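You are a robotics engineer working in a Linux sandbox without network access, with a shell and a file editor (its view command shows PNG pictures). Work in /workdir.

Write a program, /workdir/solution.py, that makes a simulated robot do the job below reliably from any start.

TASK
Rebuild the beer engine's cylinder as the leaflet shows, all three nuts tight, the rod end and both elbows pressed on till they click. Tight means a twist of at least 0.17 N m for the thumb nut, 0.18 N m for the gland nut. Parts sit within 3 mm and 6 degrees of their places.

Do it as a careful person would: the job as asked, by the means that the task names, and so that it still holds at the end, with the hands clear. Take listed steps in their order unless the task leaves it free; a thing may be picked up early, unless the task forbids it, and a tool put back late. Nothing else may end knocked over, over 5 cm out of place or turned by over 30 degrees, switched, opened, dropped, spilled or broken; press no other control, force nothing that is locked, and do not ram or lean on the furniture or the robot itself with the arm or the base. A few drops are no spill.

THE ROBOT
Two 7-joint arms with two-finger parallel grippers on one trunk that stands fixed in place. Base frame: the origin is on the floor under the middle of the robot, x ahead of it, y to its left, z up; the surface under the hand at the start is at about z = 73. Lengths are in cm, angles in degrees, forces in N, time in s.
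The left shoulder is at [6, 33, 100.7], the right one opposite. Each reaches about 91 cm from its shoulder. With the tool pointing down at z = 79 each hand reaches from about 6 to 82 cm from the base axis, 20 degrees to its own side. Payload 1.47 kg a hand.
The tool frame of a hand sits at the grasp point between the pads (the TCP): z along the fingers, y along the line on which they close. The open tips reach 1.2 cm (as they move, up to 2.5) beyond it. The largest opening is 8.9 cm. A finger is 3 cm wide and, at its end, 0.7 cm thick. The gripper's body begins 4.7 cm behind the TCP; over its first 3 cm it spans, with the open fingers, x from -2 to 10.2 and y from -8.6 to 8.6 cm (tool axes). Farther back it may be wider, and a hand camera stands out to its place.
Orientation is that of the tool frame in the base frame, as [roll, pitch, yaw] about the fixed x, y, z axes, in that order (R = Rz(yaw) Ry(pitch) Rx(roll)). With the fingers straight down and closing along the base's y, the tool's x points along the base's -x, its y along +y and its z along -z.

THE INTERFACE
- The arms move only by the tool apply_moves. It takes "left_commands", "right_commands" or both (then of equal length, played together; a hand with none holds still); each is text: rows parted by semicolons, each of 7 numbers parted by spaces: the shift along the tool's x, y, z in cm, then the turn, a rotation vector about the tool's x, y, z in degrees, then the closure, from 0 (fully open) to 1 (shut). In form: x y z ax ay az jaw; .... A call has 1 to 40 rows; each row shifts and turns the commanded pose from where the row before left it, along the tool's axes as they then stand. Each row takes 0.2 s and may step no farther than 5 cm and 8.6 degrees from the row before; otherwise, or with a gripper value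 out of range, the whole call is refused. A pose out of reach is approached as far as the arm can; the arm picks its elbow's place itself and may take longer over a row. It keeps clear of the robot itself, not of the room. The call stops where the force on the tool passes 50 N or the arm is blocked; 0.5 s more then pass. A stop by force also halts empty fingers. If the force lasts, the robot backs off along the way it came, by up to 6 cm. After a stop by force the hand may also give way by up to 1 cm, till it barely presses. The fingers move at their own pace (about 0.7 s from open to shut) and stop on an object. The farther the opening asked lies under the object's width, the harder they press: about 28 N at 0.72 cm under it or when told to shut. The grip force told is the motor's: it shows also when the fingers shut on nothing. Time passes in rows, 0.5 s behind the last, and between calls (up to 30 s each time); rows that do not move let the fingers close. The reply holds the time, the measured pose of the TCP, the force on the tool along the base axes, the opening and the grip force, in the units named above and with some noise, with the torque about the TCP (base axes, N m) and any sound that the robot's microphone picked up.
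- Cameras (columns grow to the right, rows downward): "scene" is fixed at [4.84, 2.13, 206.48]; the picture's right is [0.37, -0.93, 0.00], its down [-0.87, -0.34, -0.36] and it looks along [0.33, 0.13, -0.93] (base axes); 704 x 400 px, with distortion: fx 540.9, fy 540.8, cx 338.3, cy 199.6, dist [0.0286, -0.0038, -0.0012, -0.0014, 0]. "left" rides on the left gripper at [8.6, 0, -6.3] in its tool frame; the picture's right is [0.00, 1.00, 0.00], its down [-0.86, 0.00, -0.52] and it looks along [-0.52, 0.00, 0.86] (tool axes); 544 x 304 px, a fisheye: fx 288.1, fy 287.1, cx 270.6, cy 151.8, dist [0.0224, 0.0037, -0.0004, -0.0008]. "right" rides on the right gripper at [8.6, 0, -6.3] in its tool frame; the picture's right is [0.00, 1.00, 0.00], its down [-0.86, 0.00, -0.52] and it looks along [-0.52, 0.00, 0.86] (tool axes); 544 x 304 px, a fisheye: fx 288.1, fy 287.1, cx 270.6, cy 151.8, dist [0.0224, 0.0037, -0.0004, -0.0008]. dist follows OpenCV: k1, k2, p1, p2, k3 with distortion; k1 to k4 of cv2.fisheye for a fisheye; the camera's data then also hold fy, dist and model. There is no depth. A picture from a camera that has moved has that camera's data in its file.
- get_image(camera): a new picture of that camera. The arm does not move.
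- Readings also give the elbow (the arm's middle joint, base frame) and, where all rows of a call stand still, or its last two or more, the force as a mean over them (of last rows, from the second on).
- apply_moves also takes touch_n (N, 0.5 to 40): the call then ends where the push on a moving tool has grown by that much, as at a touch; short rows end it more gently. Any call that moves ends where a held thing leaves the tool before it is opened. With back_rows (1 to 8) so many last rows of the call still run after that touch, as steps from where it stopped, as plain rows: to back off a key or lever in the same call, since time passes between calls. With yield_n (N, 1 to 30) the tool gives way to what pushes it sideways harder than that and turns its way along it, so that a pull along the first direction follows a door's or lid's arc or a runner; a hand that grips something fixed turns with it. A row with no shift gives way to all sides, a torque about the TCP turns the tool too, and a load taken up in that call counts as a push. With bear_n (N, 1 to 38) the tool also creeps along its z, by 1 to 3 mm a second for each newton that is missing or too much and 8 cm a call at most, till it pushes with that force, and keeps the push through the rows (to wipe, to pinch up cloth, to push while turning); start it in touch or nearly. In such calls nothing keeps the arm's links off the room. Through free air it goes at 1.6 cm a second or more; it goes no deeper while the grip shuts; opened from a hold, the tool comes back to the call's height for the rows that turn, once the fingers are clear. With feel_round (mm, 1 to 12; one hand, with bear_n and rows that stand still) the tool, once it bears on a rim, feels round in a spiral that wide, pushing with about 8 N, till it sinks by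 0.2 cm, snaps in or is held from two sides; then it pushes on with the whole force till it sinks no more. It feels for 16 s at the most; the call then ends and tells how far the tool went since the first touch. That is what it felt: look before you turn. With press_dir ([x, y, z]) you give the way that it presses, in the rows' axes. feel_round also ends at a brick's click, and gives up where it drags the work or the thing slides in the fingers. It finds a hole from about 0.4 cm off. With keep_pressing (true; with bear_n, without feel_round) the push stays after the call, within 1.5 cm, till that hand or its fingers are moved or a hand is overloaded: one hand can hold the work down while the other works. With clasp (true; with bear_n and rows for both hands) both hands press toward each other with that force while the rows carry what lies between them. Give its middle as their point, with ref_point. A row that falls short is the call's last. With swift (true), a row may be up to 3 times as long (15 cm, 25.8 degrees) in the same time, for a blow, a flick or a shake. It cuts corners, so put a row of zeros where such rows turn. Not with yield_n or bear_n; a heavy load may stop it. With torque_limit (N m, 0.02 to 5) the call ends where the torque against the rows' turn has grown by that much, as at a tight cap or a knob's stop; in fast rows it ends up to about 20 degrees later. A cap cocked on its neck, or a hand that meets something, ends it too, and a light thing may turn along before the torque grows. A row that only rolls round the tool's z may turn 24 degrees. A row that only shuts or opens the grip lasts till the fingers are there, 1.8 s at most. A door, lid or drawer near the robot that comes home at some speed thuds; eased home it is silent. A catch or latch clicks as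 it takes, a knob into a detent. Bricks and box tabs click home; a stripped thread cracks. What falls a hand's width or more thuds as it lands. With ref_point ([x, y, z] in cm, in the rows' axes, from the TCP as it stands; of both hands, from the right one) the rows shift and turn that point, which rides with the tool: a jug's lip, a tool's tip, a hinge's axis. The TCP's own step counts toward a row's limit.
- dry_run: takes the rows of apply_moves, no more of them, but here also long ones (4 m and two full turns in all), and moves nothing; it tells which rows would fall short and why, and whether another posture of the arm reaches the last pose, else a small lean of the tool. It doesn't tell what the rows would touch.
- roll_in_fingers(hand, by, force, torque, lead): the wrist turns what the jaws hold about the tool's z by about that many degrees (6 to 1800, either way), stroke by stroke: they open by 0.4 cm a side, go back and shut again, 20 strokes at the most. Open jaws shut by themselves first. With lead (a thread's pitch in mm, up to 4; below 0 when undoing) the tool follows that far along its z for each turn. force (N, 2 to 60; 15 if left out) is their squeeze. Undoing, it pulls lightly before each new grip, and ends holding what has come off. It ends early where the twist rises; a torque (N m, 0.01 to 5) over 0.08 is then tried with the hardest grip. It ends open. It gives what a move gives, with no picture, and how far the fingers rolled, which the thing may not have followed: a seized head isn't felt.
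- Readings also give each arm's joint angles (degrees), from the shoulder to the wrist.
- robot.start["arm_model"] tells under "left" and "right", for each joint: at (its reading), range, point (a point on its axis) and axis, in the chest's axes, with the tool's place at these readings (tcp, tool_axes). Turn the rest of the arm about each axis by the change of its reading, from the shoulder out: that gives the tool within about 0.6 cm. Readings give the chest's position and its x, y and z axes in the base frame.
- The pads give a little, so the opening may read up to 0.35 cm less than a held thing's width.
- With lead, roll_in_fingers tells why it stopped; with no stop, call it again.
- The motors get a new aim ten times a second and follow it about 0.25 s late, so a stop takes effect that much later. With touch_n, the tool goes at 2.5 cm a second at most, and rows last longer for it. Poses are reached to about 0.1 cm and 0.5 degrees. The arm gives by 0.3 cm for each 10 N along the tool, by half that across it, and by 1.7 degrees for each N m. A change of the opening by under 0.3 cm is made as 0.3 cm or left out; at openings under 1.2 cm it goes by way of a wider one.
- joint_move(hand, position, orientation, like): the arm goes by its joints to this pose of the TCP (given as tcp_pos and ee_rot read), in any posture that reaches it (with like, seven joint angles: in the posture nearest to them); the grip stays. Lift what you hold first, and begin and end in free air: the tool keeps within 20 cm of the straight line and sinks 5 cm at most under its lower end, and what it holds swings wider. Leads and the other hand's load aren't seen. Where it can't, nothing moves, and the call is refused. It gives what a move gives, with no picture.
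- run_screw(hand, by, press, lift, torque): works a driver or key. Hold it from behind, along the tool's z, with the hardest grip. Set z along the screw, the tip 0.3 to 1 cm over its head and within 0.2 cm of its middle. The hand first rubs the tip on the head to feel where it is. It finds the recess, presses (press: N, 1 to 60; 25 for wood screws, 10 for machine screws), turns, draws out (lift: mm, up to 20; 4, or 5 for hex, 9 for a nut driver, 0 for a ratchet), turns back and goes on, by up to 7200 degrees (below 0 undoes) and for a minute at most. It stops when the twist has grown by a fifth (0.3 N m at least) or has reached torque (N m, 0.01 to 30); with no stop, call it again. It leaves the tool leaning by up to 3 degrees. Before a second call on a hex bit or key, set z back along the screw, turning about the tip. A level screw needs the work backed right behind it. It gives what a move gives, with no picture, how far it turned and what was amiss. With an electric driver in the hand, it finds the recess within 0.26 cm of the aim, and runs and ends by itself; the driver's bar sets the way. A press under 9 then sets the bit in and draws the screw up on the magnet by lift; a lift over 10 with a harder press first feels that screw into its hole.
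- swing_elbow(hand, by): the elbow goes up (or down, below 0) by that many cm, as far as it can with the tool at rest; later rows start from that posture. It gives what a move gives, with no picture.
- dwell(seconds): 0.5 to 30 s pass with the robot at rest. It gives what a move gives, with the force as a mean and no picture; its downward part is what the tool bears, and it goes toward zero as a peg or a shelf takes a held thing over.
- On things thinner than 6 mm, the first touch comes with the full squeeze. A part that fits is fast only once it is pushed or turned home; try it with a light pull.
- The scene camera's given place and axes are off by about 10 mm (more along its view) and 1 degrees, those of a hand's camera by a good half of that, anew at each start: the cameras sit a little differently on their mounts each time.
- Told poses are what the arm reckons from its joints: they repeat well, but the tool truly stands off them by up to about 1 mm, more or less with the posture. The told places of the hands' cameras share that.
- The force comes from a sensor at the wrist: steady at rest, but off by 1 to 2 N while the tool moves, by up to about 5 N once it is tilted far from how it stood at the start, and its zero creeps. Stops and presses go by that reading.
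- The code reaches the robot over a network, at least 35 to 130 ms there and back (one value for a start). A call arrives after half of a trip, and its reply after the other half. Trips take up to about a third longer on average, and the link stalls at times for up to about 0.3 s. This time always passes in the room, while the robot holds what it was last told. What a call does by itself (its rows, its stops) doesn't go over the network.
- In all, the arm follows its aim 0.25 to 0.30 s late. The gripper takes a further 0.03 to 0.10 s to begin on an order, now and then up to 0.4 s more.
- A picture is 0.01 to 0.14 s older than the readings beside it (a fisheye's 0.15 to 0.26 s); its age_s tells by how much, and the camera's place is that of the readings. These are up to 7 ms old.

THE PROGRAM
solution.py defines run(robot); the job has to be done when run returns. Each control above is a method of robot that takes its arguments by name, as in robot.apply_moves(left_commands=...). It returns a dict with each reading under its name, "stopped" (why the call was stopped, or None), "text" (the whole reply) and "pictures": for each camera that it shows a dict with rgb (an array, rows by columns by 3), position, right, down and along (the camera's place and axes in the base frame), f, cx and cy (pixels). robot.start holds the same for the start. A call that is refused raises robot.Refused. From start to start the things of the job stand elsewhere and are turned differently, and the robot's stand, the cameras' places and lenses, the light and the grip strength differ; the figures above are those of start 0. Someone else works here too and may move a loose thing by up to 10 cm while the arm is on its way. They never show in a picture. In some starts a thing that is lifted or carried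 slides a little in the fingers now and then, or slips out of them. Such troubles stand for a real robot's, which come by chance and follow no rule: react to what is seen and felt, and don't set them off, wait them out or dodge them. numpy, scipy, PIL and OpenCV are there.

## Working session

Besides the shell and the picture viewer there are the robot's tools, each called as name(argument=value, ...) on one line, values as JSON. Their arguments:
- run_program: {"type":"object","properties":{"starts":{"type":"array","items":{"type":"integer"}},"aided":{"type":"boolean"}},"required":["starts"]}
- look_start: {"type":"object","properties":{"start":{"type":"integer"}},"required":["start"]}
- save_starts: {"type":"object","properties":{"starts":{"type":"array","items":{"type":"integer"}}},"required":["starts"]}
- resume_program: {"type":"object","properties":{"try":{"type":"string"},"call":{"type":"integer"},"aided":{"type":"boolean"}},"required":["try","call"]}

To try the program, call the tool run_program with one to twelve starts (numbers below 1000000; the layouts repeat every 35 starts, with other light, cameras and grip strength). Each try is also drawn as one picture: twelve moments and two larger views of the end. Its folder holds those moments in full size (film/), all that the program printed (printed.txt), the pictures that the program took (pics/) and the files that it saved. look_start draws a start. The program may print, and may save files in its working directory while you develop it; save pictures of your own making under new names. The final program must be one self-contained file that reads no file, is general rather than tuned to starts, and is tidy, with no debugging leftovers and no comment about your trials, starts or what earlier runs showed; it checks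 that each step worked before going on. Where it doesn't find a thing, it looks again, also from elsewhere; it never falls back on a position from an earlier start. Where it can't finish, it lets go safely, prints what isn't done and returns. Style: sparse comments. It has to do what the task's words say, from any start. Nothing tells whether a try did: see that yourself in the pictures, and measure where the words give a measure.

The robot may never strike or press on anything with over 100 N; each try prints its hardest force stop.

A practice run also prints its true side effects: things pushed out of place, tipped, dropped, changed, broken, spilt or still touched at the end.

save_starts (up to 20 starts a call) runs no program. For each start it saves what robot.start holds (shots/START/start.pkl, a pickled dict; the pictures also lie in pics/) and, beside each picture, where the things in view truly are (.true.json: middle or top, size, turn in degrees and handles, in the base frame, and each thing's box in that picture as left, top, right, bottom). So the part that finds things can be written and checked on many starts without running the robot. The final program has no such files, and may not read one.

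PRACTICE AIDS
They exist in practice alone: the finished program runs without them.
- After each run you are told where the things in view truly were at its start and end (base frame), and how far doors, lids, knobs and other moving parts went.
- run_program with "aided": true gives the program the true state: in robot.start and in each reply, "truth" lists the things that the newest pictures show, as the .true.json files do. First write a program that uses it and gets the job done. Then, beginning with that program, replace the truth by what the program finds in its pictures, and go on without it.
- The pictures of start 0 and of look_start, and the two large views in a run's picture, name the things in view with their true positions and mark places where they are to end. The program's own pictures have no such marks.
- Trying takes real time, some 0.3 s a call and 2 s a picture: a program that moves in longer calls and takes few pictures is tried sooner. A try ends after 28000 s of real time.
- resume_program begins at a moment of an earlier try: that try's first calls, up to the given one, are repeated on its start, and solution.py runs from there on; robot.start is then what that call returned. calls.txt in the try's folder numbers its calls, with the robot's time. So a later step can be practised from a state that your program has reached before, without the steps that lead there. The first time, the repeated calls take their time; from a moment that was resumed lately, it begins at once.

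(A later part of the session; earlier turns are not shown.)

```bash
cd /workdir && cat src/j_handle.py
```

```text
# ---------------------------------------------------------------- taking and seating parts

ROD_TIP = [Lathe([(17.5, 0.5), (20.82, 0.5), (PISTON_TALL, 0.33)], rims=[(20.82, 0.5)])]
HARDEST = 40.0


class Handler(Planner):
    def screens(self, part, near=None):
        return screens_at(part.centre if near is None else near[:3, 3], [t for t in self.things if t is not part])

    def refit(self, part, shots):
        """Corrects a loose part's pose from near; False if it is not there."""
        how = dict(reaches=(9, 7, 5, 4, 3, 2, 2, 1.5), screens=self.screens(part))
        if self.standing(part):
            fits = [judged_fit(shots, part, T, (0.1, 0.03, 1, 8), **how) for T in spout_ways(shots, part, part.pose)]
            fit = max(fits, key=lambda f: f.merit)
        else:
            fit = resting_fit(shots, part, part.pose, **how)
        if fit.count < 15 or fit.merit < part.faint:
            return False
        part.pose = fit.pose
        return True

    def standing(self, part):
        return part.name.endswith("elbow") and part.pose[2, 2] > 0.9

    def close_on(self, hand, part, grip, take):
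        """Goes from the hovering pose to take and closes; False if the part is not between the fingers."""
        hand.go(take @ shift(z=-CLOSE))
        near = take @ shift(z=-0.6)
        reply = hand.follow(glide(hand.aim, near, step=0.4) + glide(near, take, step=0.15), still=1, touch_n=4)
        if not reply["stopped"] or hand.off(take)[0] < 0.25 + 0.15 * grip.grounded:
            if grip.grounded:
                hand.slide(-0.5 * UP, 0.07, touch_n=3)
                hand.slide(0.1 * UP, still=1)
            hand.jaws(grip.width - SQUEEZES.get(part.name, 0.9))
            least = max(grip.width - 0.35 - 0.25 * (part.name in SQUEEZES), 0.2)
            if least < hand.opening < grip.width + 0.3 and hand.reading("grasp_force") > 1:
                hand.way = grip
                hand.held, hand.grip, hand.clasp = part, inv(hand.pose) @ take @ inv(grip.pose), hand.opening
                hand.grip[1, 3] = inv(grip.pose)[1, 3]
                part.pose = None
                return True
            hand.jaws(grip.gap)
        hand.go(take @ shift(z=-HOVER))
        return False

    def grasp(self, part, move):
        """Looks at the part from near, closes on it and lifts it a little; False if that came to nothing."""
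        hand, grip = move.hand, move.grip
        hand.other.park()
        hand.jaws(grip.gap)
        hand.travel(move.take @ shift(z=-HOVER))
        take, shots = move.take, []
        for distance in (HOVER, CLOSE):
            if shots:
                hand.go(take @ shift(z=-distance), still=2)
            shots.append(hand.shoot())
            there = self.refit(part, shots[-1:]) and (len(shots) == 1 or self.refit(part, shots))
            take = min((T @ grip.pose for T in part.variants(part.pose, 1)), key=lambda T: abs(T - move.take)[:3, :3].sum())
            if not there or norm(take[:3, 3] - move.take[:3, 3]) > 0.9 or between(take[:3, 1], move.take[:3, 1]) > 10:
                hand.go(move.take @ shift(z=-HOVER))
                if not there:
                    self.seek([part])
                return False
        part.tries.append(take)
        if not self.close_on(hand, part, grip, take):
            return False
        hand.slide(3 * UP, still=1)
        hand.check_hold()
        part.tries.clear()
        return True

    def pick_up(self, part, choose):
        """Takes a part by the move that choose gives, and returns that move; a cramped part is dragged clear first."""
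        for _ in range(9):
            move = choose() if len(part.tries) < 4 else None
            if not move:
                self.drag_clear(part)
            elif self.grasp(part, move):
                return move
        raise Trouble(f"the {part.name} could not be taken")

    def look_at_hold(self, hand, shot):
        """Corrects how the part sits in the fingers: it can slide and turn in the plane of the pads."""
        part, pads = hand.held, (tip_reach(hand.opening) - 0.7) * UP

        def held(x):
            return frame(pads + x[:3], turn((x[5], x[3], 0))) @ frame(-pads) @ hand.grip @ spin(z=x[4])

        view = inv(shot.place()) @ shot.tool
        sight = part.sight(shot, lambda x: view @ held(x), self.screens(part, shot.tool))

        def fitted(start, play, reaches):
            fit = Fit([sight], start, (play, 0.02, play, 18 * play, 4 * (not part.round), 3 * play * start.any()), reaches)
            fit.merit = fit.share * math.sqrt(0.1 + colour_match([shot], part, shot.tool @ held(fit.x)))
            return fit

        kept, slid = fitted(np.zeros(6), 0.03, (4, 3, 2, 2, 1.5)), fitted(np.zeros(6), 0.3, (10, 8, 6, 4, 3, 2, 2, 1.5))
        best, long = slid if slid.share > kept.share + 0.12 else kept, part.name in ("piston", "barrel")
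        if (kept if long else best).share < 0.5:
            down = unit(shot.tool[2, :3] * (-1, 0, -1))
            starts = [np.r_[far * down, angle, 0, 0] for far in np.arange(0, 3.1, 0.6) for angle in range(-24, 25, 3 if long else 12)]
            fits = [fitted(x, 0.3, (8, 6, 4, 3, 2, 2, 1.5)) for x in starts
                    if finger_depth(part.balls(held(x))[:, :3], hand.opening - 1).min() < 0.05]
            least = max(1.25 * (kept if long else best).merit + 0.08, best.merit + 0.02)
            best = max([f for f in fits if f.count > 0.6 * best.count and f.merit > least], key=lambda f: f.merit, default=best)
        hand.grip = held(best.x)

    def look_at_seat(self, hand, shot, host):
        """The bottom end's frame as this hand now finds it, shifted to suit the thing that takes the part."""
        held = [(hand.held.solids, shot.tool @ hand.grip)] if hand.held and hand.held.name != "barrel" else []
        base, reaches = hand.base, (4, 3, 2, 2, 1.5)
        fit = level_fit([shot], BOTTOM_END, base, (0.1, 0.1, 0.04, 0.2), reaches, screens=held + self.screens(self.base))
        if fit.count > 60 and fit.share > 0.35:
            base = fit.pose
        hosts = [p for p in self.parts if p.name == "top end" and not p.loose and p is not host]
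        for host in hosts * bool(shot.tool[2, 3] > BENCH + 16 and apart(shot.tool, base) < 14) + [host] * bool(host):
            solids = ROD_TIP if host.name == "piston" else host.solids
            fit = level_fit([shot], solids, base @ inv(self.base.pose) @ host.pose, (0.1, 0.1, 0.02, 0.3 * (not host.round)),
                            reaches, screens=held + self.screens(host))
            if fit.count > 20 and fit.share > 0.35:
                base = fit.pose @ inv(host.pose) @ self.base.pose
        return base

    def lower(self, hand, goal, seat):
        """Lowers the part, slowly where it can catch, until it touches; gives the height left."""
        z, poses = hand.aim[2, 3] - goal[2, 3], []
        aside, top = (hand.aim - goal)[:3, 3] * (1, 1, 0), min(z, max(seat.catches, default=z) - 1.5)
        while z > seat.release - 0.12:
            z -= 0.1 if any(-0.15 < z - edge < 0.65 for edge in (*seat.catches, seat.release)) else 0.4
            poses.append(frame(z * UP + aside * ramp(z, top - 3, top)) @ goal)
        hand.follow(poses, still=2, touch_n=3)
        hand.check_hold()
        return hand.pose[2, 3] - goal[2, 3]

    def sidestep(self, hand, goal):
        """Bears lightly on the rim that a wide part has met and steps away from it; False if it bears all round."""
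        for _ in range(6):
            if hand.push[2] < 4:
                hand.slide(-0.07 * UP, still=3)
        lever = 100 * np.cross(UP, hand.moment((hand.pose @ hand.grip)[:3, 3])) / max(hand.push[2], 1)
        if hand.push[2] < 4:
            return True
        if norm(lever) < 0.8:
            return False
        goal[:3, 3] -= 0.13 * unit(lever)
        hand.go(above(goal, hand.aim[2, 3] - goal[2, 3] + 0.6), 0.3)
        hand.tare()
        return True

    def feel(self, hand, force=9):
        """Feels round for the hole on whose rim the part stands."""
        down = hand.pose[:3, :3].T @ -UP
        hand.play([hand.row()] * 2, bear_n=force, feel_round=3, press_dir=[round(float(v), 4) for v in down])
        hand.check_hold()

    def press(self, hand, home, limit=HARDEST, click=False):
        """Pushes straight down, giving way sideways, until the tool bears at the height home or it has clicked."""
        clicks, firm = self.clicks, 14
        for _ in range(50):
            push, left = hand.push, hand.pose[2, 3] - home
            if self.clicks > clicks or push[2] > limit or left < -0.5 or left < 0.1 and push[2] > firm and not click:
                break
            step = min(np.clip(left, 0.3, 0.5), 0.025 * (limit + 4 - push[2]), 6 / max(push[2], 1))
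            if hand.slide((0.008 * push[0], 0.008 * push[1], -step), still=2, bound=True)["stopped"]:
                break
            if hand.pose[2, 3] - home < left - 0.12:
                firm = max(firm, hand.push[2] + 10)
        left = hand.pose[2, 3] - home
        hand.relax()
        return self.clicks > clicks or left < (0.05 if click else 0.2)

    def bring(self, move):
        """Carries the held part over its seat, aims it and lowers it past all catches; gives the tool's seated pose."""
        hand, seat = move.hand, move.seat
        for attempt in range(3):
            over = above(hand.base @ move.end @ inv(hand.grip), seat.rise + 1)
            if attempt:
                hand.slide((over[2, 3] - hand.aim[2, 3]) * UP, still=2)
            else:
                hand.travel(over)
            hand.check_hold()
            shot = hand.shoot()
            self.look_at_hold(hand, shot)
            end = self.look_at_seat(hand, shot, seat.host) @ move.end
            over = above(end @ inv(hand.grip), seat.rise + 1)
            if np.greater(hand.off(over), (1.2, 5)).any():
                hand.travel(over)
                self.look_at_hold(hand, hand.shoot())
            goal = end @ inv(hand.grip)
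            aside = np.zeros(3) if seat.aside is None else hand.base[:3, :3] @ seat.aside
            hand.settle(frame(aside + seat.rise * UP) @ goal)
            hand.tare()
            if self.enter(hand, goal, seat):
                return goal
        raise Trouble(f"the {hand.held.name} does not go in")

    def enter(self, hand, goal, seat):
        """Lowers the part past all catches and feels for the way where it meets one; False if it stays out or tips."""
        wide, searched = hand.held.name in ("barrel", "piston"), False
        for _ in range(7 if wide else len(seat.catches) + 1):
            height = self.lower(hand, goal, seat)
            if height < seat.inside or hand.held.name == "piston flap":
                break
            searched = True
            if wide and self.sidestep(hand, goal):
                continue
            if seat.force and height < min(seat.catches) + 0.2:
                self.press(hand, goal[2, 3] + seat.inside - 0.3, seat.force)
            if hand.pose[2, 3] - goal[2, 3] > max(height - 0.2, seat.inside):
                self.feel(hand, seat.force or 9)
                hand.relax()
            if seat.aside is None or height < max(seat.catches) - 1.5:
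                goal[:2, 3] = hand.pose[:2, 3]
            if hand.pose[2, 3] - goal[2, 3] > max(height - 0.15, seat.inside):
                return False
        if hand.pose[2, 3] - goal[2, 3] > seat.inside:
            return False
        axis = hand.grip[:3, 2]
        if searched and hand.held.name != "barrel":
            self.look_at_hold(hand, hand.shoot())
        return between(hand.grip[:3, 2], axis) < (3 if wide else 10)

    def let_go(self, move):
        """Opens the fingers and backs off; the part is taken to be on its seat."""
        hand = move.hand
        hand.held.pose, hand.held = self.base.pose @ move.end, None
        hand.jaws(move.grip.slack)
        hand.back_off()

    def height_in(self, part, seat):
        """How far above its seat a part stands that is on its way in; infinite for any other."""
        D = inv(self.base.pose @ seat.poses[0]) @ part.pose
        inside = norm(D[:2, 3]) < 0.5 and D[2, 2] > 0.97 and -1 < D[2, 3] < max(seat.catches, default=1)
        return D[2, 3] if inside else math.inf

    def deliver(self, part, seat):
        """Brings the part into its seat, by way of other places if need be; the hand still holds it."""
        part.seat, height = seat, self.height_in(part, seat)
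        if height < math.inf:
            move, take = self.retake(part, seat)
            goal = above(take, -height)
            if height > 0.3 and not self.enter(move.hand, goal, seat):
                raise Trouble(f"the {part.name} does not go in")
            return move, goal
        for _ in range(7):
            move = self.pick_up(part, lambda: self.next_move(part, seat))
            goal = self.bring(move)
            if move.seat is seat:
                return move, goal
            self.let_go(move)
        raise Trouble(f"the {part.name} gets no nearer to its seat")

    def look_near(self, hand, part, elsewhere=False):
        """A picture of a fitted part, from another pose if asked or if the present one shows too little of it."""
        P = part.balls()[::1 + len(part.skin) // 60, :3]
        P = P[P[:, 2] > part.centre[2]]
        screens, eye = self.screens(part), carry(hand.pose, CAMERA)

        def shown(T):
            return (1 - screened(screens, P, carry(T, CAMERA)).mean()) * (norm(carry(T, CAMERA) - eye) >= 8 * elsewhere)

        enough = 0.85 if part.name.endswith("elbow") else 0.5
        if shown(hand.pose) < enough:
            yaws = lean_and_yaw(hand.pose)[1] + np.arange(-160, 181, 20)
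            views = hand.viewpoints(part.centre, (17, 21, 27), yaws, (-30, -15, 0, 15, 30))
            views.sort(key=lambda v: v[0][0] / 8 + sum(hand.off(v[1])) / 100 - v[2] - 6 * min(shown(v[1]), enough + 0.1))
            for _, pose, _ in views[:3]:
                if shown(pose) > shown(hand.pose) and hand.plan(pose) is not None:
                    hand.travel(pose)
                    break
        return hand.shoot()

    def rod_tip(self, piston):
        """Looks how the piston leans in the barrel; gives how far its rod's tip stands off the axis."""
        tip = carry(self.base.pose, (0, 0, FLOOR + PISTON_TALL))
        hand = min(self.workers, key=lambda h: norm(h.pose[:3, 3] - tip))
        hand.other.park()
        shots, yaw = [], lean_and_yaw(hand.pose)[1]
        for _ in range(2):
            views = hand.viewpoints(tip, (13, 16), yaw + np.arange(-160, 181, 20), (-15, 0, 15))
            views.sort(key=lambda v: v[0][0] / 8 + abs(abs(v[0][1] - yaw) - 80 * len(shots)) / 60 - v[2])
            pose = next((pose for _, pose, _ in views[:5] if hand.plan(pose) is not None), None)
            if pose is not None:
                hand.travel(pose)
                shots, yaw = shots + [hand.shoot()], lean_and_yaw(pose)[1]

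        def leaning(x):
            return shift(z=FLOOR) @ frame(R=swing(UP, (x[0], x[1], PISTON_TALL)))

        sights = [Sight(s, ROD_TIP, lambda x, view=inv(s.place()) @ self.look_at_seat(hand, s, None): view @ leaning(x))
                  for s in shots]
        fits = [Fit(sights, x, (0.3, 0.3)) for x in product((0.01, -0.4, 0.4, -0.8, 0.8), repeat=2) if shots]
        fit = max(fits, key=lambda f: f.share - 0.05 * norm(f.x), default=None)
        if fit is None or fit.share < 0.35:
            raise Trouble("the piston rod is not to be seen")
        piston.pose = self.base.pose @ leaning(fit.x)
        return np.r_[fit.x, 0]

    def misfit(self, hand, part, shots, heights=(0,), play=0.05):
        """How a part near its seat differs from its pose; None if the shots do not show it."""
        pose = self.look_at_seat(hand, shots[-1], None) @ inv(self.base.pose) @ part.pose
        starts = [above(pose, z) for z in heights]
        if self.standing(part):
            starts = [T for start in starts for T in spout_ways(shots, part, start)]
        fits = [judged_fit(shots, part, T, (play, 0.4, 3, 8), reaches=(8, 6, 4, 3, 2, 2, 1.5), screens=self.screens(part))
                for T in starts]
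        fit = max(fits, key=lambda f: f.merit * min(f.count, 40) - 0.3 * abs(f.pose[2, 3] - pose[2, 3]))
        return inv(pose) @ fit.pose if fit.merit > part.faint and fit.count > 15 else None

    def locate(self, hand, part):
        """Looks from two sides for a part all along the way into its seat; gives how it differs from its pose."""
        hand.other.park()
        shots = [self.look_near(hand, part, True) for _ in range(2)]
        off = self.misfit(hand, part, shots, np.arange(0, part.seat.rise + 0.5, 0.6), 0.3)
        part.lost = off is None
        if part.lost:
            raise Trouble(f"the {part.name} is not on its seat")
        return off

    def check(self, hand, part, play=0.25):
        """Looks whether the part sits as its pose says; gives how it differs from that."""
        def good(off):
            return off is not None and abs(off[2, 3]) < play and norm(off[:2, 3]) < 0.3 and between(off[:3, 2], UP) < 5 + 8 * play

        off = self.misfit(hand, part, [self.look_near(hand, part)])
        if not good(off):
            off = self.locate(hand, part)
        if not good(off):
            part.pose = part.pose @ off
            raise Trouble(f"the {part.name} does not sit right")
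        return off

    def touch(self, part, opening, top):
        """Sets the finger tips, that far apart, on the point top of a part; gives the hand and its pose for that."""
        choices = []
        for hand, pitch in product(self.workers, (0, 15, -15, 30, -34, 40, 50, 66)):
            point = carry(inv(self.base.pose), top)
            tools = [hand.base @ Grip(opening, point, yaw, pitch, (-1.4 * np.sign(pitch), 0)).pose for yaw in range(0, 360, 15)]
            scores = self.approaches(hand, part, tools, opening)
            choices.append((scores.max() - abs(pitch) / 45, hand, tools[scores.argmax()]))
        score, hand, tool = max(choices, key=lambda c: c[0])
        if score < BARRED / 2:
            raise Trouble(f"no way to press the {part.name}")
        hand.other.park()
        hand.jaws(opening)
        hand.travel(above(tool, 1.8) @ shift(z=-HOVER))
        tool = self.look_at_seat(hand, hand.shoot(), None) @ inv(hand.base) @ tool
        hand.go(above(tool, 1.8), 1)
        hand.tare()
        hand.go(tool, 0.15, still=2, touch_n=3)
        return hand, tool

    def tamp(self, part, opening, top, click=False):
        """Presses a part home with the finger tips; top is the height of its upper face."""
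        hand, tool = self.touch(part, opening, carry(part.pose, top * UP))
        home = self.press(hand, tool[2, 3], click=click)
        hand.go(above(tool, 1.8))
        hand.go(above(tool, 1.8) @ shift(z=-HOVER), still=2)
        return hand, home

    def drag_clear(self, part):
        """Draws a low part away from what is close by, with the finger tips bearing on it, and looks for it anew."""
        own, others = part.balls(), self.balls([part])
        others = others[(others[:, 2] > own[:, 2].min() + 0.25) & (cdist(others[:, :3], [part.centre])[:, 0] < 10)]
        part.tries, part.lost = [], True

        def room(by):
            return min(cdist(own[:, :2] + by[:2], others[:, :2]).min(initial=2.5), self.from_edge(own[:, :3] + by).min() - 0.5)

        way = max((turn((0, 0, a))[:, 0] for a in range(0, 360, 10)), key=lambda w: sum(room(t * w) / t for t in (0.5, 1, 2, 3)))
        if np.ptp(own[:, 2]) > (3.4 if part.tilt > 45 else 2.7) or room(2.5 * way) < min(room(0 * way) + 0.5, 2):
            raise Trouble(f"no grip for the {part.name}")
        crest = own[own[:, 2] > own[:, 2].max() - 0.15, :3]
        top = crest.mean(0) if part.tilt > 45 else crest[(crest @ way).argmax()]
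        hand, tool = self.touch(part, 0, top)
        down = (tool[:3, :3].T @ -UP).round(4).tolist()
        hand.follow([hand.aim] * 4 + glide(hand.aim, frame(2.5 * way) @ hand.aim, step=0.2), 1, bear_n=4, press_dir=down)
        hand.slide(2 * UP)
        hand.back_off()
        self.seek([part])

    def retake(self, part, seat):
        """Takes hold of a part that sits on its seat; gives the move and the tool's pose."""
        move = self.choose(part, seat)
        if move is None:
            raise Trouble(f"no grip for the {part.name}")
        pose = inv(self.base.pose) @ part.pose
        hand, place = move.hand, (above(move.end, pose[2, 3] - move.end[2, 3]) if part.round else pose) @ move.grip.pose
        hand.other.park()
        hand.jaws(move.grip.gap)
        hand.travel(hand.base @ place @ shift(z=-HOVER))
        take = self.look_at_seat(hand, hand.shoot(), None) @ place
        hand.tare()
        if not self.close_on(hand, part, move.grip, take):
            part.lost = True
            raise Trouble(f"the {part.name} is not on its seat")
        return move, take

    def set_down(self, hand):
        """Puts what the hand holds on a free place."""
        part, best = hand.held, None
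        poses = [spot @ T for spot in self.free_spots(part) for T in rests(part, 30)]
        seats = [Seat(poses)] if poses else []
        for seat in seats + ([self.holes(part)] if part.name.endswith("elbow") else []):
            score, end = self.seats(hand, part, hand.way, seat)
            if score > (BARRED / 2 if best is None else best.score):
                best = Move(score, hand, hand.way, None, seat, end)
        if best is None:
            raise Trouble(f"no place to put the {part.name} down")
        self.bring(best)
        self.let_go(best)

    def draw_off(self, hand):
        """Lifts what the hand holds straight up until it is clear of the cylinder; False if it does not come along."""
        hand.play([hand.row()] * 3)
        pose = hand.pose @ hand.grip
        balls = np.vstack([t.balls() for t in self.things if t.pose is not None and not t.loose and t is not self.leaflet])
        under = balls[cdist(balls[:, :2], pose[None, :2, 3])[:, 0] < np.hypot(*hand.held.skin[:, :2].T).max()]
        rise = max([BENCH + 1, *under[:, 2]]) + 1.5 - hand.held.balls(pose)[:, 2].min()
        if hand.holds() and rise > 0 and hand.slide(rise * UP, still=2, touch_n=25)["stopped"]:
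            hand.relax()
            return False
        return hand.holds()

    def empty(self, hand):
        """Sets down what the hand holds, or notes that it has gone."""
        if hand.held and self.draw_off(hand):
            self.set_down(hand)
        if hand.held:
            part, hand.held = hand.held, None
            part.pose, part.lost = frame((*(hand.pose @ hand.grip)[:2, 3], BENCH)), True
            hand.jaws(max(hand.way.gap, hand.opening))
            hand.slide(hand.pose[:3, 2] * -3, 1, still=2, touch_n=10)

    def recover(self):
        """Empties the hands after a mishap, and looks for what is lost."""
        for hand in self.hands:
            self.empty(hand)
        for part in (p for p in self.parts if p.lost and p.seat and p.pose is not None):
            seated = self.base.pose @ part.seat.poses[0]
            if apart(part.pose, seated) < 6:
                part.pose = seated
                with suppress(Trouble):
                    part.pose = seated @ self.locate(min(self.workers, key=lambda h: apart(h.pose, seated)), part)
        self.seek([p for p in self.parts if p.lost])
```

```bash
cd /workdir && cat src/l_job.py src/z_run.py
```

```text
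# ---------------------------------------------------------------- the job

BARREL_FOOT, UPPER_SEAL, TOP_FOOT = 3.27, 14.4, 15.12
BARREL_TOP, TOP_FACE, BOSS, ROD_TOP = 15.05, 16.45, 19.5, 24.2


def seat_at(z, edges=(), x=0.0, y=0.0, **how):
    """A seat for a part's foot at height z; edges are the heights of its foot at which it can catch."""
    return Seat([shift(x, y, z)], [edge - z for edge in edges], **how)


class Job(Handler):
    def loose(self, name):
        """The part of that name that lies handiest."""
        parts = [p for p in self.parts if p.name == name and p.loose]
        return min(parts, key=lambda p: (p.centre[2] < BENCH + 1.2, norm(p.centre - self.base.centre)))

    def fitted(self, name):
        return next(p for p in self.parts if p.name == name and not p.loose)

    def put(self, part, seat):
        move, goal = self.deliver(part, seat)
        self.press(move.hand, goal[2, 3])
        self.let_go(move)
        self.check(move.hand, part)

    def lay(self, part, seat):
        """Lets a light part go over its seat, unless it lies there already."""
        if self.height_in(part, seat) < 1.2:
            part.pose, part.seat = self.base.pose @ seat.poses[0], seat
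            return self.nearest(part.centre)
        move, _ = self.deliver(part, seat)
        self.let_go(move)
        return move.hand

    def clear_the_way(self):
        for part in sorted(self.parts, key=lambda p: -p.centre[2]):
            ends = [(hand, grip, -grip.cost) for grip in grips(part) for hand in self.workers]
            for _ in range(2):
                if not self.in_the_way(part):
                    break
                with suppress(Trouble):
                    move = self.pick_up(part, lambda: self.move_aside(part, ends))
                    self.bring(move)
                    self.let_go(move)
                    break
                self.recover()

    def seal(self, part, seat):
        self.check(self.lay(part, seat), part, 1.0)
        self.check(self.tamp(part, 5.05, 0.7)[0], part)

    def lower_seal(self, part):
        self.seal(part, seat_at(FLOOR, release=0.25))

    def valve(self, part):
        self.put(part, seat_at(1.8, [FLOOR], force=24))

    def barrel(self, part):
        self.put(part, seat_at(BARREL_FOOT, [FLOOR + 0.7], force=24))

    def piston(self, part):
        move, goal = self.deliver(part, seat_at(FLOOR, [BARREL_TOP]))
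        hand = move.hand
        if hand.pose[2, 3] > goal[2, 3] + 0.3:
            self.look_at_hold(hand, hand.shoot())
            if apart(hand.pose @ hand.grip, hand.base) > 0.8:
                raise Trouble("the piston is not in the barrel")
            self.press(hand, (hand.base @ move.end @ inv(hand.grip))[2, 3], 25)
        self.let_go(move)
        self.check(hand, part, 0.5)

    def flap(self, part):
        seat = seat_at(6.0, [ROD_TOP], release=13.0, aside=self.rod_tip(self.fitted("piston")))
        self.check(self.lay(part, seat), part, 0.6)

    def upper_seal(self, part):
        self.seal(part, seat_at(UPPER_SEAL, [BARREL_TOP + 0.75], release=0.4, rise=ROD_TOP + 0.5 - UPPER_SEAL))

    def top_end(self, part):
        piston = self.fitted("piston")
        move, goal = self.deliver(part, seat_at(TOP_FOOT, [ROD_TOP, TIE_TOP], aside=self.rod_tip(piston)))
        piston.pose = self.base.pose @ shift(z=FLOOR)
        self.press(move.hand, goal[2, 3], 25)
        self.let_go(move)
        self.check(move.hand, part, 0.3)

    def nut_seat(self, y, z):
        return seat_at(z, [TIE_TOP], y=y, rolls=(0, -42, -21, 21, 42), allows=lambda grip: abs(grip.pitch) <= 30)

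    def screw_on(self, move, goal, lead, most):
        """Starts a nut on its thread, turns it by so many degrees at most and lets go; True if it came tight."""
        hand, part = move.hand, move.hand.held
        for _ in range(3):
            winder = Winder(move, goal, lead)
            hand.slide(-0.08 * UP)
            winder.tighten(400)
            if winder.caught():
                tight = winder.tighten(most)
                move.end = shift(z=-0.5) @ move.end
                self.let_go(move)
                self.check(hand, part, 0.3 if tight else 0.5)
                return tight
            winder.go_back(0)
            self.press(hand, hand.pose[2, 3] - 0.5, 8)
        raise Trouble(f"the {part.name} does not catch its thread")

    def thumb_nut(self, part, y, most):
        self.screw_on(*self.deliver(part, self.nut_seat(y, 17.05)), 0.1, most)

    def first_nut(self, part):
        self.thumb_nut(part, TIE_APART, 1800)

    def second_nut(self, part):
        self.thumb_nut(part, -TIE_APART, 3400)

    def retighten(self, part):
        """Takes a thumb nut on its rod again and turns it tight; True if it was tight already."""
        pose = inv(self.base.pose) @ part.pose
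        move, take = self.retake(part, self.nut_seat(pose[1, 3], pose[2, 3]))
        winder = Winder(move, take, 0.03)
        was_tight = winder.strain(TIGHT) > ENOUGH + 0.02
        tight = was_tight or winder.tighten(2600)
        self.let_go(move)
        if not tight:
            raise Trouble("a thumb nut does not come tight")
        return was_tight

    def tighten_both(self):
        """Each nut takes load off the other, so they are tightened by turns."""
        nuts = sorted((p for p in self.parts if p.name == "thumb nut"), key=lambda p: -carry(inv(self.base.pose), p.centre)[1])
        for nut in 2 * nuts:
            if self.retighten(nut):
                break

    def rod_seal(self, part):
        move, goal = self.deliver(part, seat_at(BOSS - 0.4, [ROD_TOP], host=self.fitted("piston"), force=24))
        move.hand.jaws(move.grip.width - 0.9)
        self.press(move.hand, goal[2, 3], 30)
        self.let_go(move)
        self.check(move.hand, part, 0.8)

    def gland_nut(self, part):
        seat = seat_at(18.9, [ROD_TOP - 1.5], host=self.fitted("piston"), rolls=(0, -70, -35, 35, 70), rise=5.9)
        move, goal = self.deliver(part, seat)
        self.press(move.hand, goal[2, 3], 25)
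        if not self.screw_on(move, goal, 0.15, 3000):
            raise Trouble("the gland nut does not come tight")

    def click_home(self, part, top):
        for _ in range(2):
            hand, home = self.tamp(part, 0, top, click=True)
            if home:
                hand.jaws(3)
                return hand
        raise Trouble(f"the {part.name} does not click")

    def aim_spout(self, hand, part, seat, play, within):
        """Turns a seated elbow until its spout points the right way."""
        for _ in range(4):
            yaw = heading(self.check(hand, part, play)[:3, 0])
            if within < abs(yaw) < 12:
                yaw = heading(self.locate(hand, part)[:3, 0])
            if abs(yaw) < within:
                return
            part.pose = part.pose @ spin(z=yaw)
            move, take = self.retake(part, seat)
            hand, axis = move.hand, frame((take @ move.hand.grip)[:3, 3])
            hand.follow([axis @ spin(z=-a) @ inv(axis) @ hand.aim for a in np.linspace(0, yaw, 2 + int(abs(yaw) / 3))[1:]],
                        still=2, torque_limit=0.4)
            self.let_go(move)
        raise Trouble(f"the {part.name} points the wrong way")

    def elbow_seat(self, x, face, host=None):
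        return seat_at(face - STEM + 0.05, [face], x=x, host=host, force=6, allows=lambda grip: grip.low(np.eye(4)) > STEM + 0.1)

    def elbow(self, part, x, face, host=None):
        seat = self.elbow_seat(x, face, host)
        move, goal = self.deliver(part, seat)
        self.press(move.hand, goal[2, 3], 4)
        self.let_go(move)
        hand = move.hand
        if not self.clicks:
            self.aim_spout(hand, part, seat, 0.9, 2.2)
            hand = self.click_home(part, 3.29)
        self.aim_spout(hand, part, seat, 0.25, 3.5)

    def outlet_elbow(self, part):
        self.elbow(part, OUTLET_X, TOP_FACE, self.fitted("top end"))

    def inlet_elbow(self, part):
        self.elbow(part, INLET_X, SEAT)

    def rod_end(self, part):
        move, goal = self.deliver(part, seat_at(ROD_TOP - 1.2, [ROD_TOP], host=self.fitted("piston"), force=24))
        if not self.clicks:
            self.press(move.hand, goal[2, 3], 28, click=True)
        self.let_go(move)
        self.check(move.hand, part, 0.3 if self.clicks else 1.2)
        if not self.clicks:
            self.check(self.click_home(part, 3.6), part)

    def steps(self):
        return [(None, self.survey), (None, self.clear_the_way),
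                ("barrel seal", self.lower_seal), ("inlet valve", self.valve), ("barrel", self.barrel),
                ("piston", self.piston), ("piston flap", self.flap), ("barrel seal", self.upper_seal),
                ("top end", self.top_end), ("thumb nut", self.first_nut), ("thumb nut", self.second_nut),
                (None, self.tighten_both), ("rod seal", self.rod_seal), ("gland nut", self.gland_nut),
                ("inlet elbow", self.inlet_elbow), ("outlet elbow", self.outlet_elbow), ("rod end", self.rod_end)]

    def do(self, name, step):
        """Does a step, and again after a mishap; False if it cannot be done."""
        parts, self.clicks = [self.loose(name)] if name else [], 0
        for _ in range(6):
            try:
                self.recover()
                step(*parts)
            except (Trouble, self.robot.Refused) as trouble:
                print(f"{step.__name__}: {trouble}")
            else:
                for part in parts:
                    part.loose = False
                return True
        return False

    def withdraw(self):
        """Leaves the hands empty and clear of the work."""
        for hand in self.hands:
            with suppress(Trouble, self.robot.Refused):
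                self.empty(hand)
            if hand.held:
                hand.slide((BENCH - hand.pose[2, 3]) * UP, touch_n=3)
                hand.held = None
                hand.jaws(hand.way.gap)
                hand.slide(hand.pose[:3, 2] * -HOVER, 1)
        for hand in self.hands:
            with suppress(Trouble, self.robot.Refused):
                hand.park()


def run(robot):
    job = Job(robot)
    steps = job.steps()
    while steps and job.do(*steps[0]):
        steps.pop(0)
    job.withdraw()
    print("Not done: " + ", ".join(step.__name__ for _, step in steps) if steps else "The cylinder is rebuilt.")
```

```bash
cd /workdir && cat src/d_arm.py src/e_hand.py
```

```text
# ---------------------------------------------------------------- arms

def lean_and_yaw(T):
    """A tool's orientation as a lean away from straight down (rotation vector) after a yaw."""
    lean = swing(-UP, T[:3, 2])
    return turn_of(lean), heading(lean.T @ T[:3, 1]) - 90


def tool_pose(p, yaw, lean=(0, 0, 0)):
    return frame(p, turn(lean) @ turn((0, 0, yaw)) @ DOWN)


def glide(A, B, laps=0, step=4.0, degrees=8.0):
    """Poses from A (left out) to B; laps adds whole turns of yaw to the short way round."""
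    (lean_a, yaw_a), (lean_b, yaw_b) = lean_and_yaw(A), lean_and_yaw(B)
    sweep = wrap(yaw_b - yaw_a) + 360 * laps
    arc = math.hypot(sweep, norm(lean_b - lean_a)) + 0.3 * min(abs(sweep), norm(lean_b - lean_a))
    n = max(1, math.ceil(norm(B[:3, 3] - A[:3, 3]) / step), math.ceil(arc / degrees))
    return [tool_pose(A[:3, 3] + t * (B[:3, 3] - A[:3, 3]), yaw_a + t * sweep, lean_a + t * (lean_b - lean_a))
            for t in np.arange(1, n + 1) / n]


class Chain:
    """Kinematics of one arm, for many postures at once."""

    def __init__(self, model, chest):
        self.zero = np.array(model["at"], float)
        self.range = np.array(model["range"], float)
        self.points = carry(chest, model["point"])
        self.axes = unit(np.array(model["axis"], float) @ chest[:3, :3].T)
        u, _, v = np.linalg.svd(np.array(model["tool_axes"], float).T)
        self.tool = chest @ frame(model["tcp"], u @ v)
        self.cross = np.array([np.cross(np.eye(3), a) for a in self.axes])
        self.shoulder = self.points[0]

    def forward(self, q):
        a = np.radians(q - self.zero)[..., None, None]
        turns = np.eye(3) + np.sin(a) * self.cross + (1 - np.cos(a)) * (self.cross @ self.cross)
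        R, t = np.tile(np.eye(3), (len(q), 1, 1)), np.zeros((len(q), 3))
        points, axes = [], []
        for i in range(7):
            points.append(R @ self.points[i] + t)
            axes.append(R @ self.axes[i])
            R = R @ turns[:, i]
            t = points[-1] - R @ self.points[i]
        T = np.tile(np.eye(4), (len(q), 1, 1))
        T[:, :3, :3], T[:, :3, 3] = R @ self.tool[:3, :3], R @ self.tool[:3, 3] + t
        return T, np.stack(points, 1), np.stack(axes, 1)

    def solve(self, goals, rounds=30):
        """Elbow-up postures for the goals, and how far they fall short. The last joint is not limited."""
        goals = np.array(goals).reshape(-1, 4, 4)
        wrist = goals[:, :3, 3] - 24.7 * goals[:, :3, 2] - self.shoulder
        q = np.tile([0.0, 10.0, 0.0, 100.0, 0.0, 70.0, 0.0], (len(goals), 1))
        sense = self.axes[0][2]
        straight = self.forward(q[:1])[0][0, :3, 3] - self.shoulder
        q[:, 0] = sense * wrap(np.degrees(np.arctan2(wrist[:, 1], wrist[:, 0])) - heading(straight))
        moving = [0, 1, 3, 4, 5]
        for _ in range(rounds):
            T, points, axes = self.forward(q)
            z = T[:, :3, 2]
            miss = np.c_[(goals[:, :3, 3] - T[:, :3, 3]) / 25, goals[:, :3, 2] - z]
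            J = np.concatenate([np.cross(axes, T[:, None, :3, 3] - points) / 25, np.cross(axes, z[:, None])], 2)
            J = J[:, moving]
            d = np.degrees(np.linalg.solve(J @ J.transpose(0, 2, 1) + 2e-3 * np.eye(5), J @ miss[..., None]))[..., 0]
            q[:, moving] += d / np.maximum(1, abs(d).max(1, keepdims=True) / 20)
            q = np.clip(q, np.maximum(self.range[:, 0], [-170, -110, 0, 22, -120, -80, 0]), self.range[:, 1])
            if abs(d).max() < 0.05:
                break
        T, _, axes = self.forward(q)
        x, want = T[:, :3, 0], goals[:, :3, 0]
        q[:, 6] = np.degrees(np.arctan2((np.cross(x, want) * axes[:, 6]).sum(1), (x * want).sum(1)))
        short = np.linalg.norm(goals[:, :3, 3] - T[:, :3, 3], axis=1)
        return q, short + 25 * np.linalg.norm(goals[:, :3, 2] - T[:, :3, 2], axis=1)

    def ease(self, q, short):
        """At least 1 where postures are well inside what the arm can do, below 0 where they are not."""
        room = np.minimum(q - self.range[:, 0], self.range[:, 1] - q)
        return np.min([1 - short / 0.15 + 9 * (short < 0.05), (q[:, 3] - 30) / 14, (q[:, 5] - 6) / 14,
                       (room[:, 6] - 8) / 20, (room[:, [0, 1, 3, 5]].min(1) - 10) / 15,
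                       (115 - abs(q[:, 4])) / 20], axis=0)


class Hand:
    """One arm with its gripper and camera."""

    def __init__(self, cell, name, model, chest):
        self.cell, self.name = cell, name
        self.side = 1 if name == "left" else -1
        self.chain = Chain(model, chest)
        self.asked = WIDEST
        self.mount, self.glare = np.zeros(6), 0.0
        self.base = None
        self.held, self.way, self.grip, self.clasp = None, None, None, 0.0
        self.idle_force, self.idle_moment = np.zeros(3), np.zeros(3)
        self.missed = []
        self.aim = self.pose

    def reading(self, what):
        return np.array(self.cell.reply[f"{self.name}_{what}"], float)

    @property
    def pose(self):
        return frame(self.reading("tcp_pos"),
                     Rotation.from_euler("xyz", self.reading("ee_rot"), degrees=True).as_matrix())

    @property
    def opening(self):
        return float(self.reading("opening"))

    @property
    def force(self):
        return self.reading("mean force" if f"{self.name}_mean force" in self.cell.reply else "wrist_force")

    @property
    def push(self):
        return self.force - self.idle_force

    def moment(self, point):
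        """The torque of the push about a point."""
        return self.reading("moment") - self.idle_moment + np.cross((self.pose[:3, 3] - point) / 100, self.push)

    @property
    def other(self):
        return next(h for h in self.cell.hands if h is not self)

    def shoot(self):
        picture = self.cell.call("get_image", camera=self.name)["pictures"][self.name]
        return Shot(picture, self.mount, self.pose, self.opening)

    # ---- moving

    def row(self, D=np.eye(4), opening=None):
        opening = self.asked if opening is None else opening
        return [*D[:3, 3], *turn_of(D[:3, :3]), float(np.clip(1 - opening / WIDEST, 0, 1))]

    def play(self, rows, bound=False, **how):
        """Plays rows and keeps an estimate of the commanded pose; a tool that is bound or pushed stands off it."""
        for i in range(0, len(rows), 40):
            text = "; ".join(" ".join(f"{v:.4f}" for v in row) for row in rows[i:i + 40])
            reply = self.cell.call("apply_moves", **{f"{self.name}_commands": text}, **how)
            for row in rows[i:i + 40]:
                self.aim = self.aim @ frame(row[:3], turn(row[3:6]))
            ended = reply["stopped"] or "out of reach" in reply["text"]
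            miss, push = inv(self.aim) @ self.pose, self.push @ self.aim[:3, :3]
            miss[:3, 3] -= GIVE * (push - np.clip(push, -2, 2)) * (not ended)
            if bound and not ended:
                miss[:3, 3] = 0
            share = 1 if ended or "bear_n" in how or norm(miss[:3, 3]) > 0.25 else 0.35
            self.aim = self.aim @ frame(share * miss[:3, 3], turn(share * turn_of(miss[:3, :3])))
            if ended:
                break
        return reply

    def rows(self, poses, start, opening=None):
        """Rows through the poses. The robot rounds shifts to 0.01 cm, so the rest is carried along."""
        rows = []
        for T in poses:
            D = inv(start) @ T
            D[:3, 3] = D[:3, 3].round(2)
            rows.append(self.row(D, opening))
            start = start @ D
        return rows

    def follow(self, poses, still=0, **how):
        return self.play(self.rows(poses, self.aim) + [self.row()] * still, **how)

    def go(self, goal, step=2.0, still=1, **how):
        reply = self.follow(glide(self.aim, goal, step=step), still, **how)
        if self.came_free(reply):
            reply = self.follow(glide(self.aim, goal, step=step), still, **how)
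        return reply

    def came_free(self, reply):
        """Whether a move ended only because the empty fingers left something that they had touched."""
        return self.held is None and "left the tool" in (reply["stopped"] or "")

    def slide(self, by, step=0.5, still=0, **how):
        """Shifts the commanded pose along a straight line given in the base frame."""
        return self.go(frame(by) @ self.aim, step, still, **how)

    def jaws(self, opening):
        self.asked = float(np.clip(opening, 0, WIDEST))
        return self.play([self.row()])

    def off(self, goal):
        D = inv(self.pose) @ goal
        return norm(D[:3, 3]), norm(turn_of(D[:3, :3]))

    def settle(self, goal, within=0.06):
        for _ in range(3):
            self.go(goal)
            shifted, turned = self.off(goal)
            if shifted < within and turned < 0.6:
                break

    def tare(self):
        self.play([self.row()] * 3)
        self.idle_force, self.idle_moment = self.force, self.reading("moment")

    def relax(self):
        """Takes back the strain of a push."""
        for _ in range(8):
            if norm(self.push) < 3:
                break
            by = self.push * (0.012, 0.012, 0.022)
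            if by[2] > 0:
                by[2] = np.clip(0.8 * (self.pose[2, 3] - self.aim[2, 3]), by[2], 3 * by[2])
            self.slide(by, 1.0, still=2, bound=True)

    def back_off(self, by=HOVER):
        """Draws the empty fingers back; where they catch, they open wider."""
        goal = self.aim @ shift(z=-by)
        for _ in range(3):
            if not self.go(goal, 0.5, still=2, touch_n=6)["stopped"]:
                break
            self.relax()
            self.jaws(self.asked + 0.6)

    def holds(self):
        return self.opening > self.clasp - 0.3 and self.reading("grasp_force") > 1

    def check_hold(self):
        if self.held and not self.holds():
            raise Trouble(f"the {self.held.name} has left the fingers")

    # ---- planning

    def clearance(self, poses, opening, balls, postures=None, load=None, fingers=True):
        """For each pose, how far hand, arm and load (balls in the tool's axes) keep from the balls and the floor."""
        poses = np.array(poses).reshape(-1, 4, 4)
        corners = hand_corners(opening)
        room = ((poses[:, 2, :3] @ corners[:, :3].T + poses[:, 2, 3:]) - corners[:, 3]).min(1) - self.cell.floor
        for i, T in enumerate(poses):
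            P = carry(inv(T), balls[:, :3])
            near = (np.hypot(P[:, 0], P[:, 1]) < 14 + balls[:, 3]) & (abs(P[:, 2] + 13) < 19 + balls[:, 3])
            if near.any():
                d = body_depth(P[near], opening)
                if fingers:
                    d = np.minimum(d, finger_depth(P[near], opening))
                room[i] = min(room[i], (d - balls[near, 3]).min())
            if load is not None:
                near = ((P > load[:, :3].min(0) - 3) & (P < load[:, :3].max(0) + 3)).all(1)
                if near.any():
                    d = cdist(P[near], load[:, :3]) - balls[near, 3:] - load[:, 3]
                    room[i] = min(room[i], d.min() - 0.15)
        tall = balls[(balls[:, 2] > BENCH + 8) & ((np.arange(len(balls)) % 2 == 0) | (balls[:, 3] > 1))]
        if postures is not None:
            _, points, axes = self.chain.forward(postures)
            for a, b, radius in self.links(poses, points, axes):
                room = np.min([room, np.minimum(a[:, 2], b[:, 2]) - radius - BENCH, self.cell.from_wall(a) - radius], axis=0)
                if len(tall):
                    d = rod_depth(tall[None, :, :3], a[:, None], b[:, None], radius) - tall[:, 3]
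                    room = np.minimum(room, d.min(1))
        return np.minimum(room, 3.0)

    @staticmethod
    def links(poses, points, axes):
        wrist, elbow = points[:, 5], points[:, 3]
        return [(carry_all(poses, (0, 0, -24.7)), wrist, 4.8),
                (wrist - 3 * axes[:, 5], wrist + 3 * axes[:, 5], 5.5),
                (wrist, wrist + 0.3 * (elbow - wrist), 7.0),
                (wrist + 0.3 * (elbow - wrist), elbow, 8.5)]

    def column(self):
        """Balls round this arm's shoulder and what carries it."""
        return np.array([(*(self.chain.shoulder + z * UP), 11.0) for z in (4, -3, -10, -17, -24)])

    def bulk(self):
        """Balls round this hand and arm, for the other hand to keep clear of."""
        T, points, axes = self.chain.forward(self.reading("joint angles")[None])
        balls = [(*carry(T[0], p), 7.5) for p in ((0, 0, -3), (5, 0, -8), (0, 0, -12), (0, 0, -20))]
        for a, b, radius in self.links(T, points, axes) + [(points[:, 0], points[:, 3], 9.0)]:
            balls += [(*(a[0] + t * (b[0] - a[0])), radius) for t in (0, 0.33, 0.67, 1)]
        return np.vstack([balls, self.column()])

    def obstacles(self, skip=()):
        return np.vstack([self.cell.balls(list(skip) + [self.held]), self.other.bulk()])

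    def load(self):
        if self.held is None:
            return None
        balls = self.held.balls(self.grip)
        return balls[::1 + len(balls) // 250]

    def passable(self, poses, balls, margin):
        q, short = self.chain.solve(poses)
        roll = np.unwrap(q[:, 6], period=360)
        now = self.reading("joint angles")[6] if poses[0] is self.aim else roll[0]
        roll += 360 * round((now - roll[0]) / 360)
        roll += (now - roll[0]) * np.linspace(1, 0, len(roll))
        if (abs(roll) > max(168, abs(now) + 1)).any() or (short[1:] > max(0.25, short[0])).any():
            return False
        if (abs(np.diff(q[:, 4])) > 45).any():
            return False
        dense = [T for A, B in zip(poses, poses[1:]) for T in glide(A, B, step=2.1)]
        tips = np.array([T[2, 3] + T[2, 2] * tip_reach(self.opening) - 1.6 * abs(T[2, 0]) for T in dense])
        load = self.load()
        if load is not None:
            tips = np.minimum(tips, [carry(T, load[:, :3])[:, 2].min() for T in dense])
        if (tips - self.cell.floor < min(margin, tips[0] - self.cell.floor, tips[-1] - self.cell.floor) - 0.1).any():
            return False
        if self.clearance(poses[1:], self.opening, balls[:0], q[1:]).min() < margin:
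            return False
        for part in (slice(2, None, 4), slice(None)):
            if len(dense[part]) and self.clearance(dense[part], self.opening, balls, load=load).min() < margin:
                return False
        tall = balls[balls[:, 2] > BENCH + 8]
        return self.clearance(poses[1:], self.opening, tall, q[1:]).min() >= margin

    def routes(self, goal):
        """Chains of way points to the goal, the plainest first."""
        start = self.aim
        low = min(start[2, 3], goal[2, 3])
        headroom = self.cell.headroom() if self.held is None and apart(start, goal) > 8 else 0

        def raised(T, z, pull=0.0):
            p = T[:3, 3].copy()
            p[2] = max(p[2], z)
            p[:2] += pull * unit(self.chain.shoulder[:2] - p[:2])
            return frame(p, T[:3, :3])

        if self.held and goal[2, 3] > start[2, 3] + 6:
            for lift, gap, aside in product((0, 3), (8, 11, 15), (0, 50, -50)):
                beside = frame(goal[:3, 3] + gap * turn((0, 0, aside)) @ unit((start - goal)[:3, 3] * (1, 1, 0)), goal[:3, :3])
                if gap < apart(start, goal):
                    yield [above(start, lift), above(beside, start[2, 3] + lift - goal[2, 3]), beside]
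        if low > headroom:
            yield []
        levels = np.r_[low + 1.5, low + 3, BENCH + np.array([9, 14, 20, 26, 32, 38, 44, 50])]
        heights = np.sort(levels[levels > max(low, headroom)])
        for z in heights:
            yield [raised(start, z), raised(goal, z)]
        for pull in (8, 16, -8):
            for z in heights[:-1]:
                yield [raised(start, z), raised(goal, z, pull), raised(goal, z)]
                yield [raised(start, z), raised(start, z, pull), raised(goal, z, pull), raised(goal, z)]
                yield [raised(start, z - 6), raised(start, z, pull), raised(goal, z, pull), raised(goal, z - 6)]

    def detours(self, goal, balls, margin):
        """Chains of way points from random trees that climb out of tight places at both ends."""
        chance, trees = self.cell.chance, ([[self.aim]], [[goal]])

        def highest(tree):
            return max(tree, key=lambda branch: min(branch[-1][2, 3], BENCH + 36) - len(branch) + chance.normal(0, 4))

        for n in range(700):
            branch = highest(trees[n % 2])
            p, (lean, yaw) = branch[-1][:3, 3], lean_and_yaw(branch[-1])
            stride = chance.uniform(0.2, 1)
            T = tool_pose(p + stride * chance.normal((0, 0, 7), 5), yaw + stride * chance.normal(0, 20),
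                          (1 - 0.2 * stride) * lean + stride * chance.normal(0, (14, 14, 0)))
            if self.passable(branch[-1:] + glide(branch[-1], T), balls, margin):
                trees[n % 2].append(branch + [T])
                ways = (branch + [T] + highest(trees[1 - n % 2])[::-1])[1:-1]
                yield ways[::-1] if n % 2 else ways

    def plan(self, goal, skip=(), margin=1.6):
        balls = self.obstacles(skip)
        ends = [self.pose, goal]
        tight = self.clearance(ends, self.opening, balls, self.chain.solve(ends)[0], self.load())
        margin = min(margin, tight.min() - 0.08)
        for ways in chain(self.routes(goal), self.detours(goal, balls, margin)):
            stops = [self.aim] + ways + [goal]
            widest = int(np.argmax([apart(A, B) for A, B in zip(stops, stops[1:])]))
            for laps in (0, 1, -1):
                path = [T for i, (A, B) in enumerate(zip(stops, stops[1:]))
                        if not np.allclose(A, B) or i == widest for T in glide(A, B, laps * (i == widest))]
                if self.passable([self.aim] + path, balls, margin):
                    return path
        return None

    def travel(self, goal, skip=()):
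        """Goes to the goal along a way that keeps clear of everything known."""
        for _ in range(3):
            path = self.plan(goal, skip)
            if path is None:
                break
            reply = self.follow(path, still=2)
            shifted, turned = self.off(goal)
            self.check_hold()
            if reply["stopped"] and not self.came_free(reply):
                raise Trouble(f"the {self.name} hand was stopped on its way: {reply['stopped']}")
            self.idle_force = self.reading("wrist_force")
            if shifted < 0.6 and turned < 2:
                return self.straighten(goal)
        self.missed.append(goal)
        raise Trouble(f"the {self.name} hand finds no way to {goal[:3, 3].round()}")

    def straighten(self, goal):
        """Brings the elbow back up where the posture has drifted, if the empty hand has room to sway."""
        now = self.reading("joint angles")
        if self.held or abs(now[2]) < 20:
            return
        like = self.chain.solve([self.pose])[0][0]
        postures = np.linspace(now, like, 9)
        poses = self.chain.forward(postures)[0]
        room = min(self.clearance(poses, self.opening, self.obstacles(), postures).min(), poses[:, 2, 3].min() - 3.2 - self.cell.floor)
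        if room > 1 and abs(like[6]) < 168 and abs(like[6] - now[6]) < 120:
            with suppress(self.cell.robot.Refused):
                self.cell.call("joint_move", hand=self.name, position=self.reading("tcp_pos").tolist(),
                               orientation=self.reading("ee_rot").tolist(), like=like.tolist())
                self.aim = self.pose
                self.go(goal, still=2)

    def park(self):
        p = np.r_[self.chain.shoulder[:2] + (24, 10 * self.side), BENCH + 37]
        if norm(self.pose[:3, 3] - p) > 3:
            self.travel(tool_pose(p, 110 * self.side))
        if self.held is None and self.opening < 1:
            self.jaws(3)

    def viewpoints(self, target, ranges, yaws, pitches, aim=0.0):
        """Poses that show the target, aim degrees from the picture's middle toward the fingers; with their room."""
        ray = turn((0, -31.1 - aim, 0)) @ UP
        keys = [(d, yaw, pitch) for d in ranges for yaw in yaws for pitch in pitches]
        poses = []
        for d, yaw, pitch in keys:
            R = (tool_pose((0, 0, 0), yaw) @ spin(y=pitch))[:3, :3]
            poses.append(frame(target - R @ (CAMERA + d * ray), R))
        q, short = self.chain.solve(poses)
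        ease = self.chain.ease(q, short)
        good = np.flatnonzero(ease > 0.3)
        if not len(good):
            return []
        room = self.clearance([poses[i] for i in good], self.opening, self.obstacles(), q[good], self.load())
        return [(keys[i], poses[i], min(ease[i], 1)) for i, r in zip(good, room) if r > 1.8
                and poses[i][2, 3] - 3.2 > self.cell.floor + 1]
```

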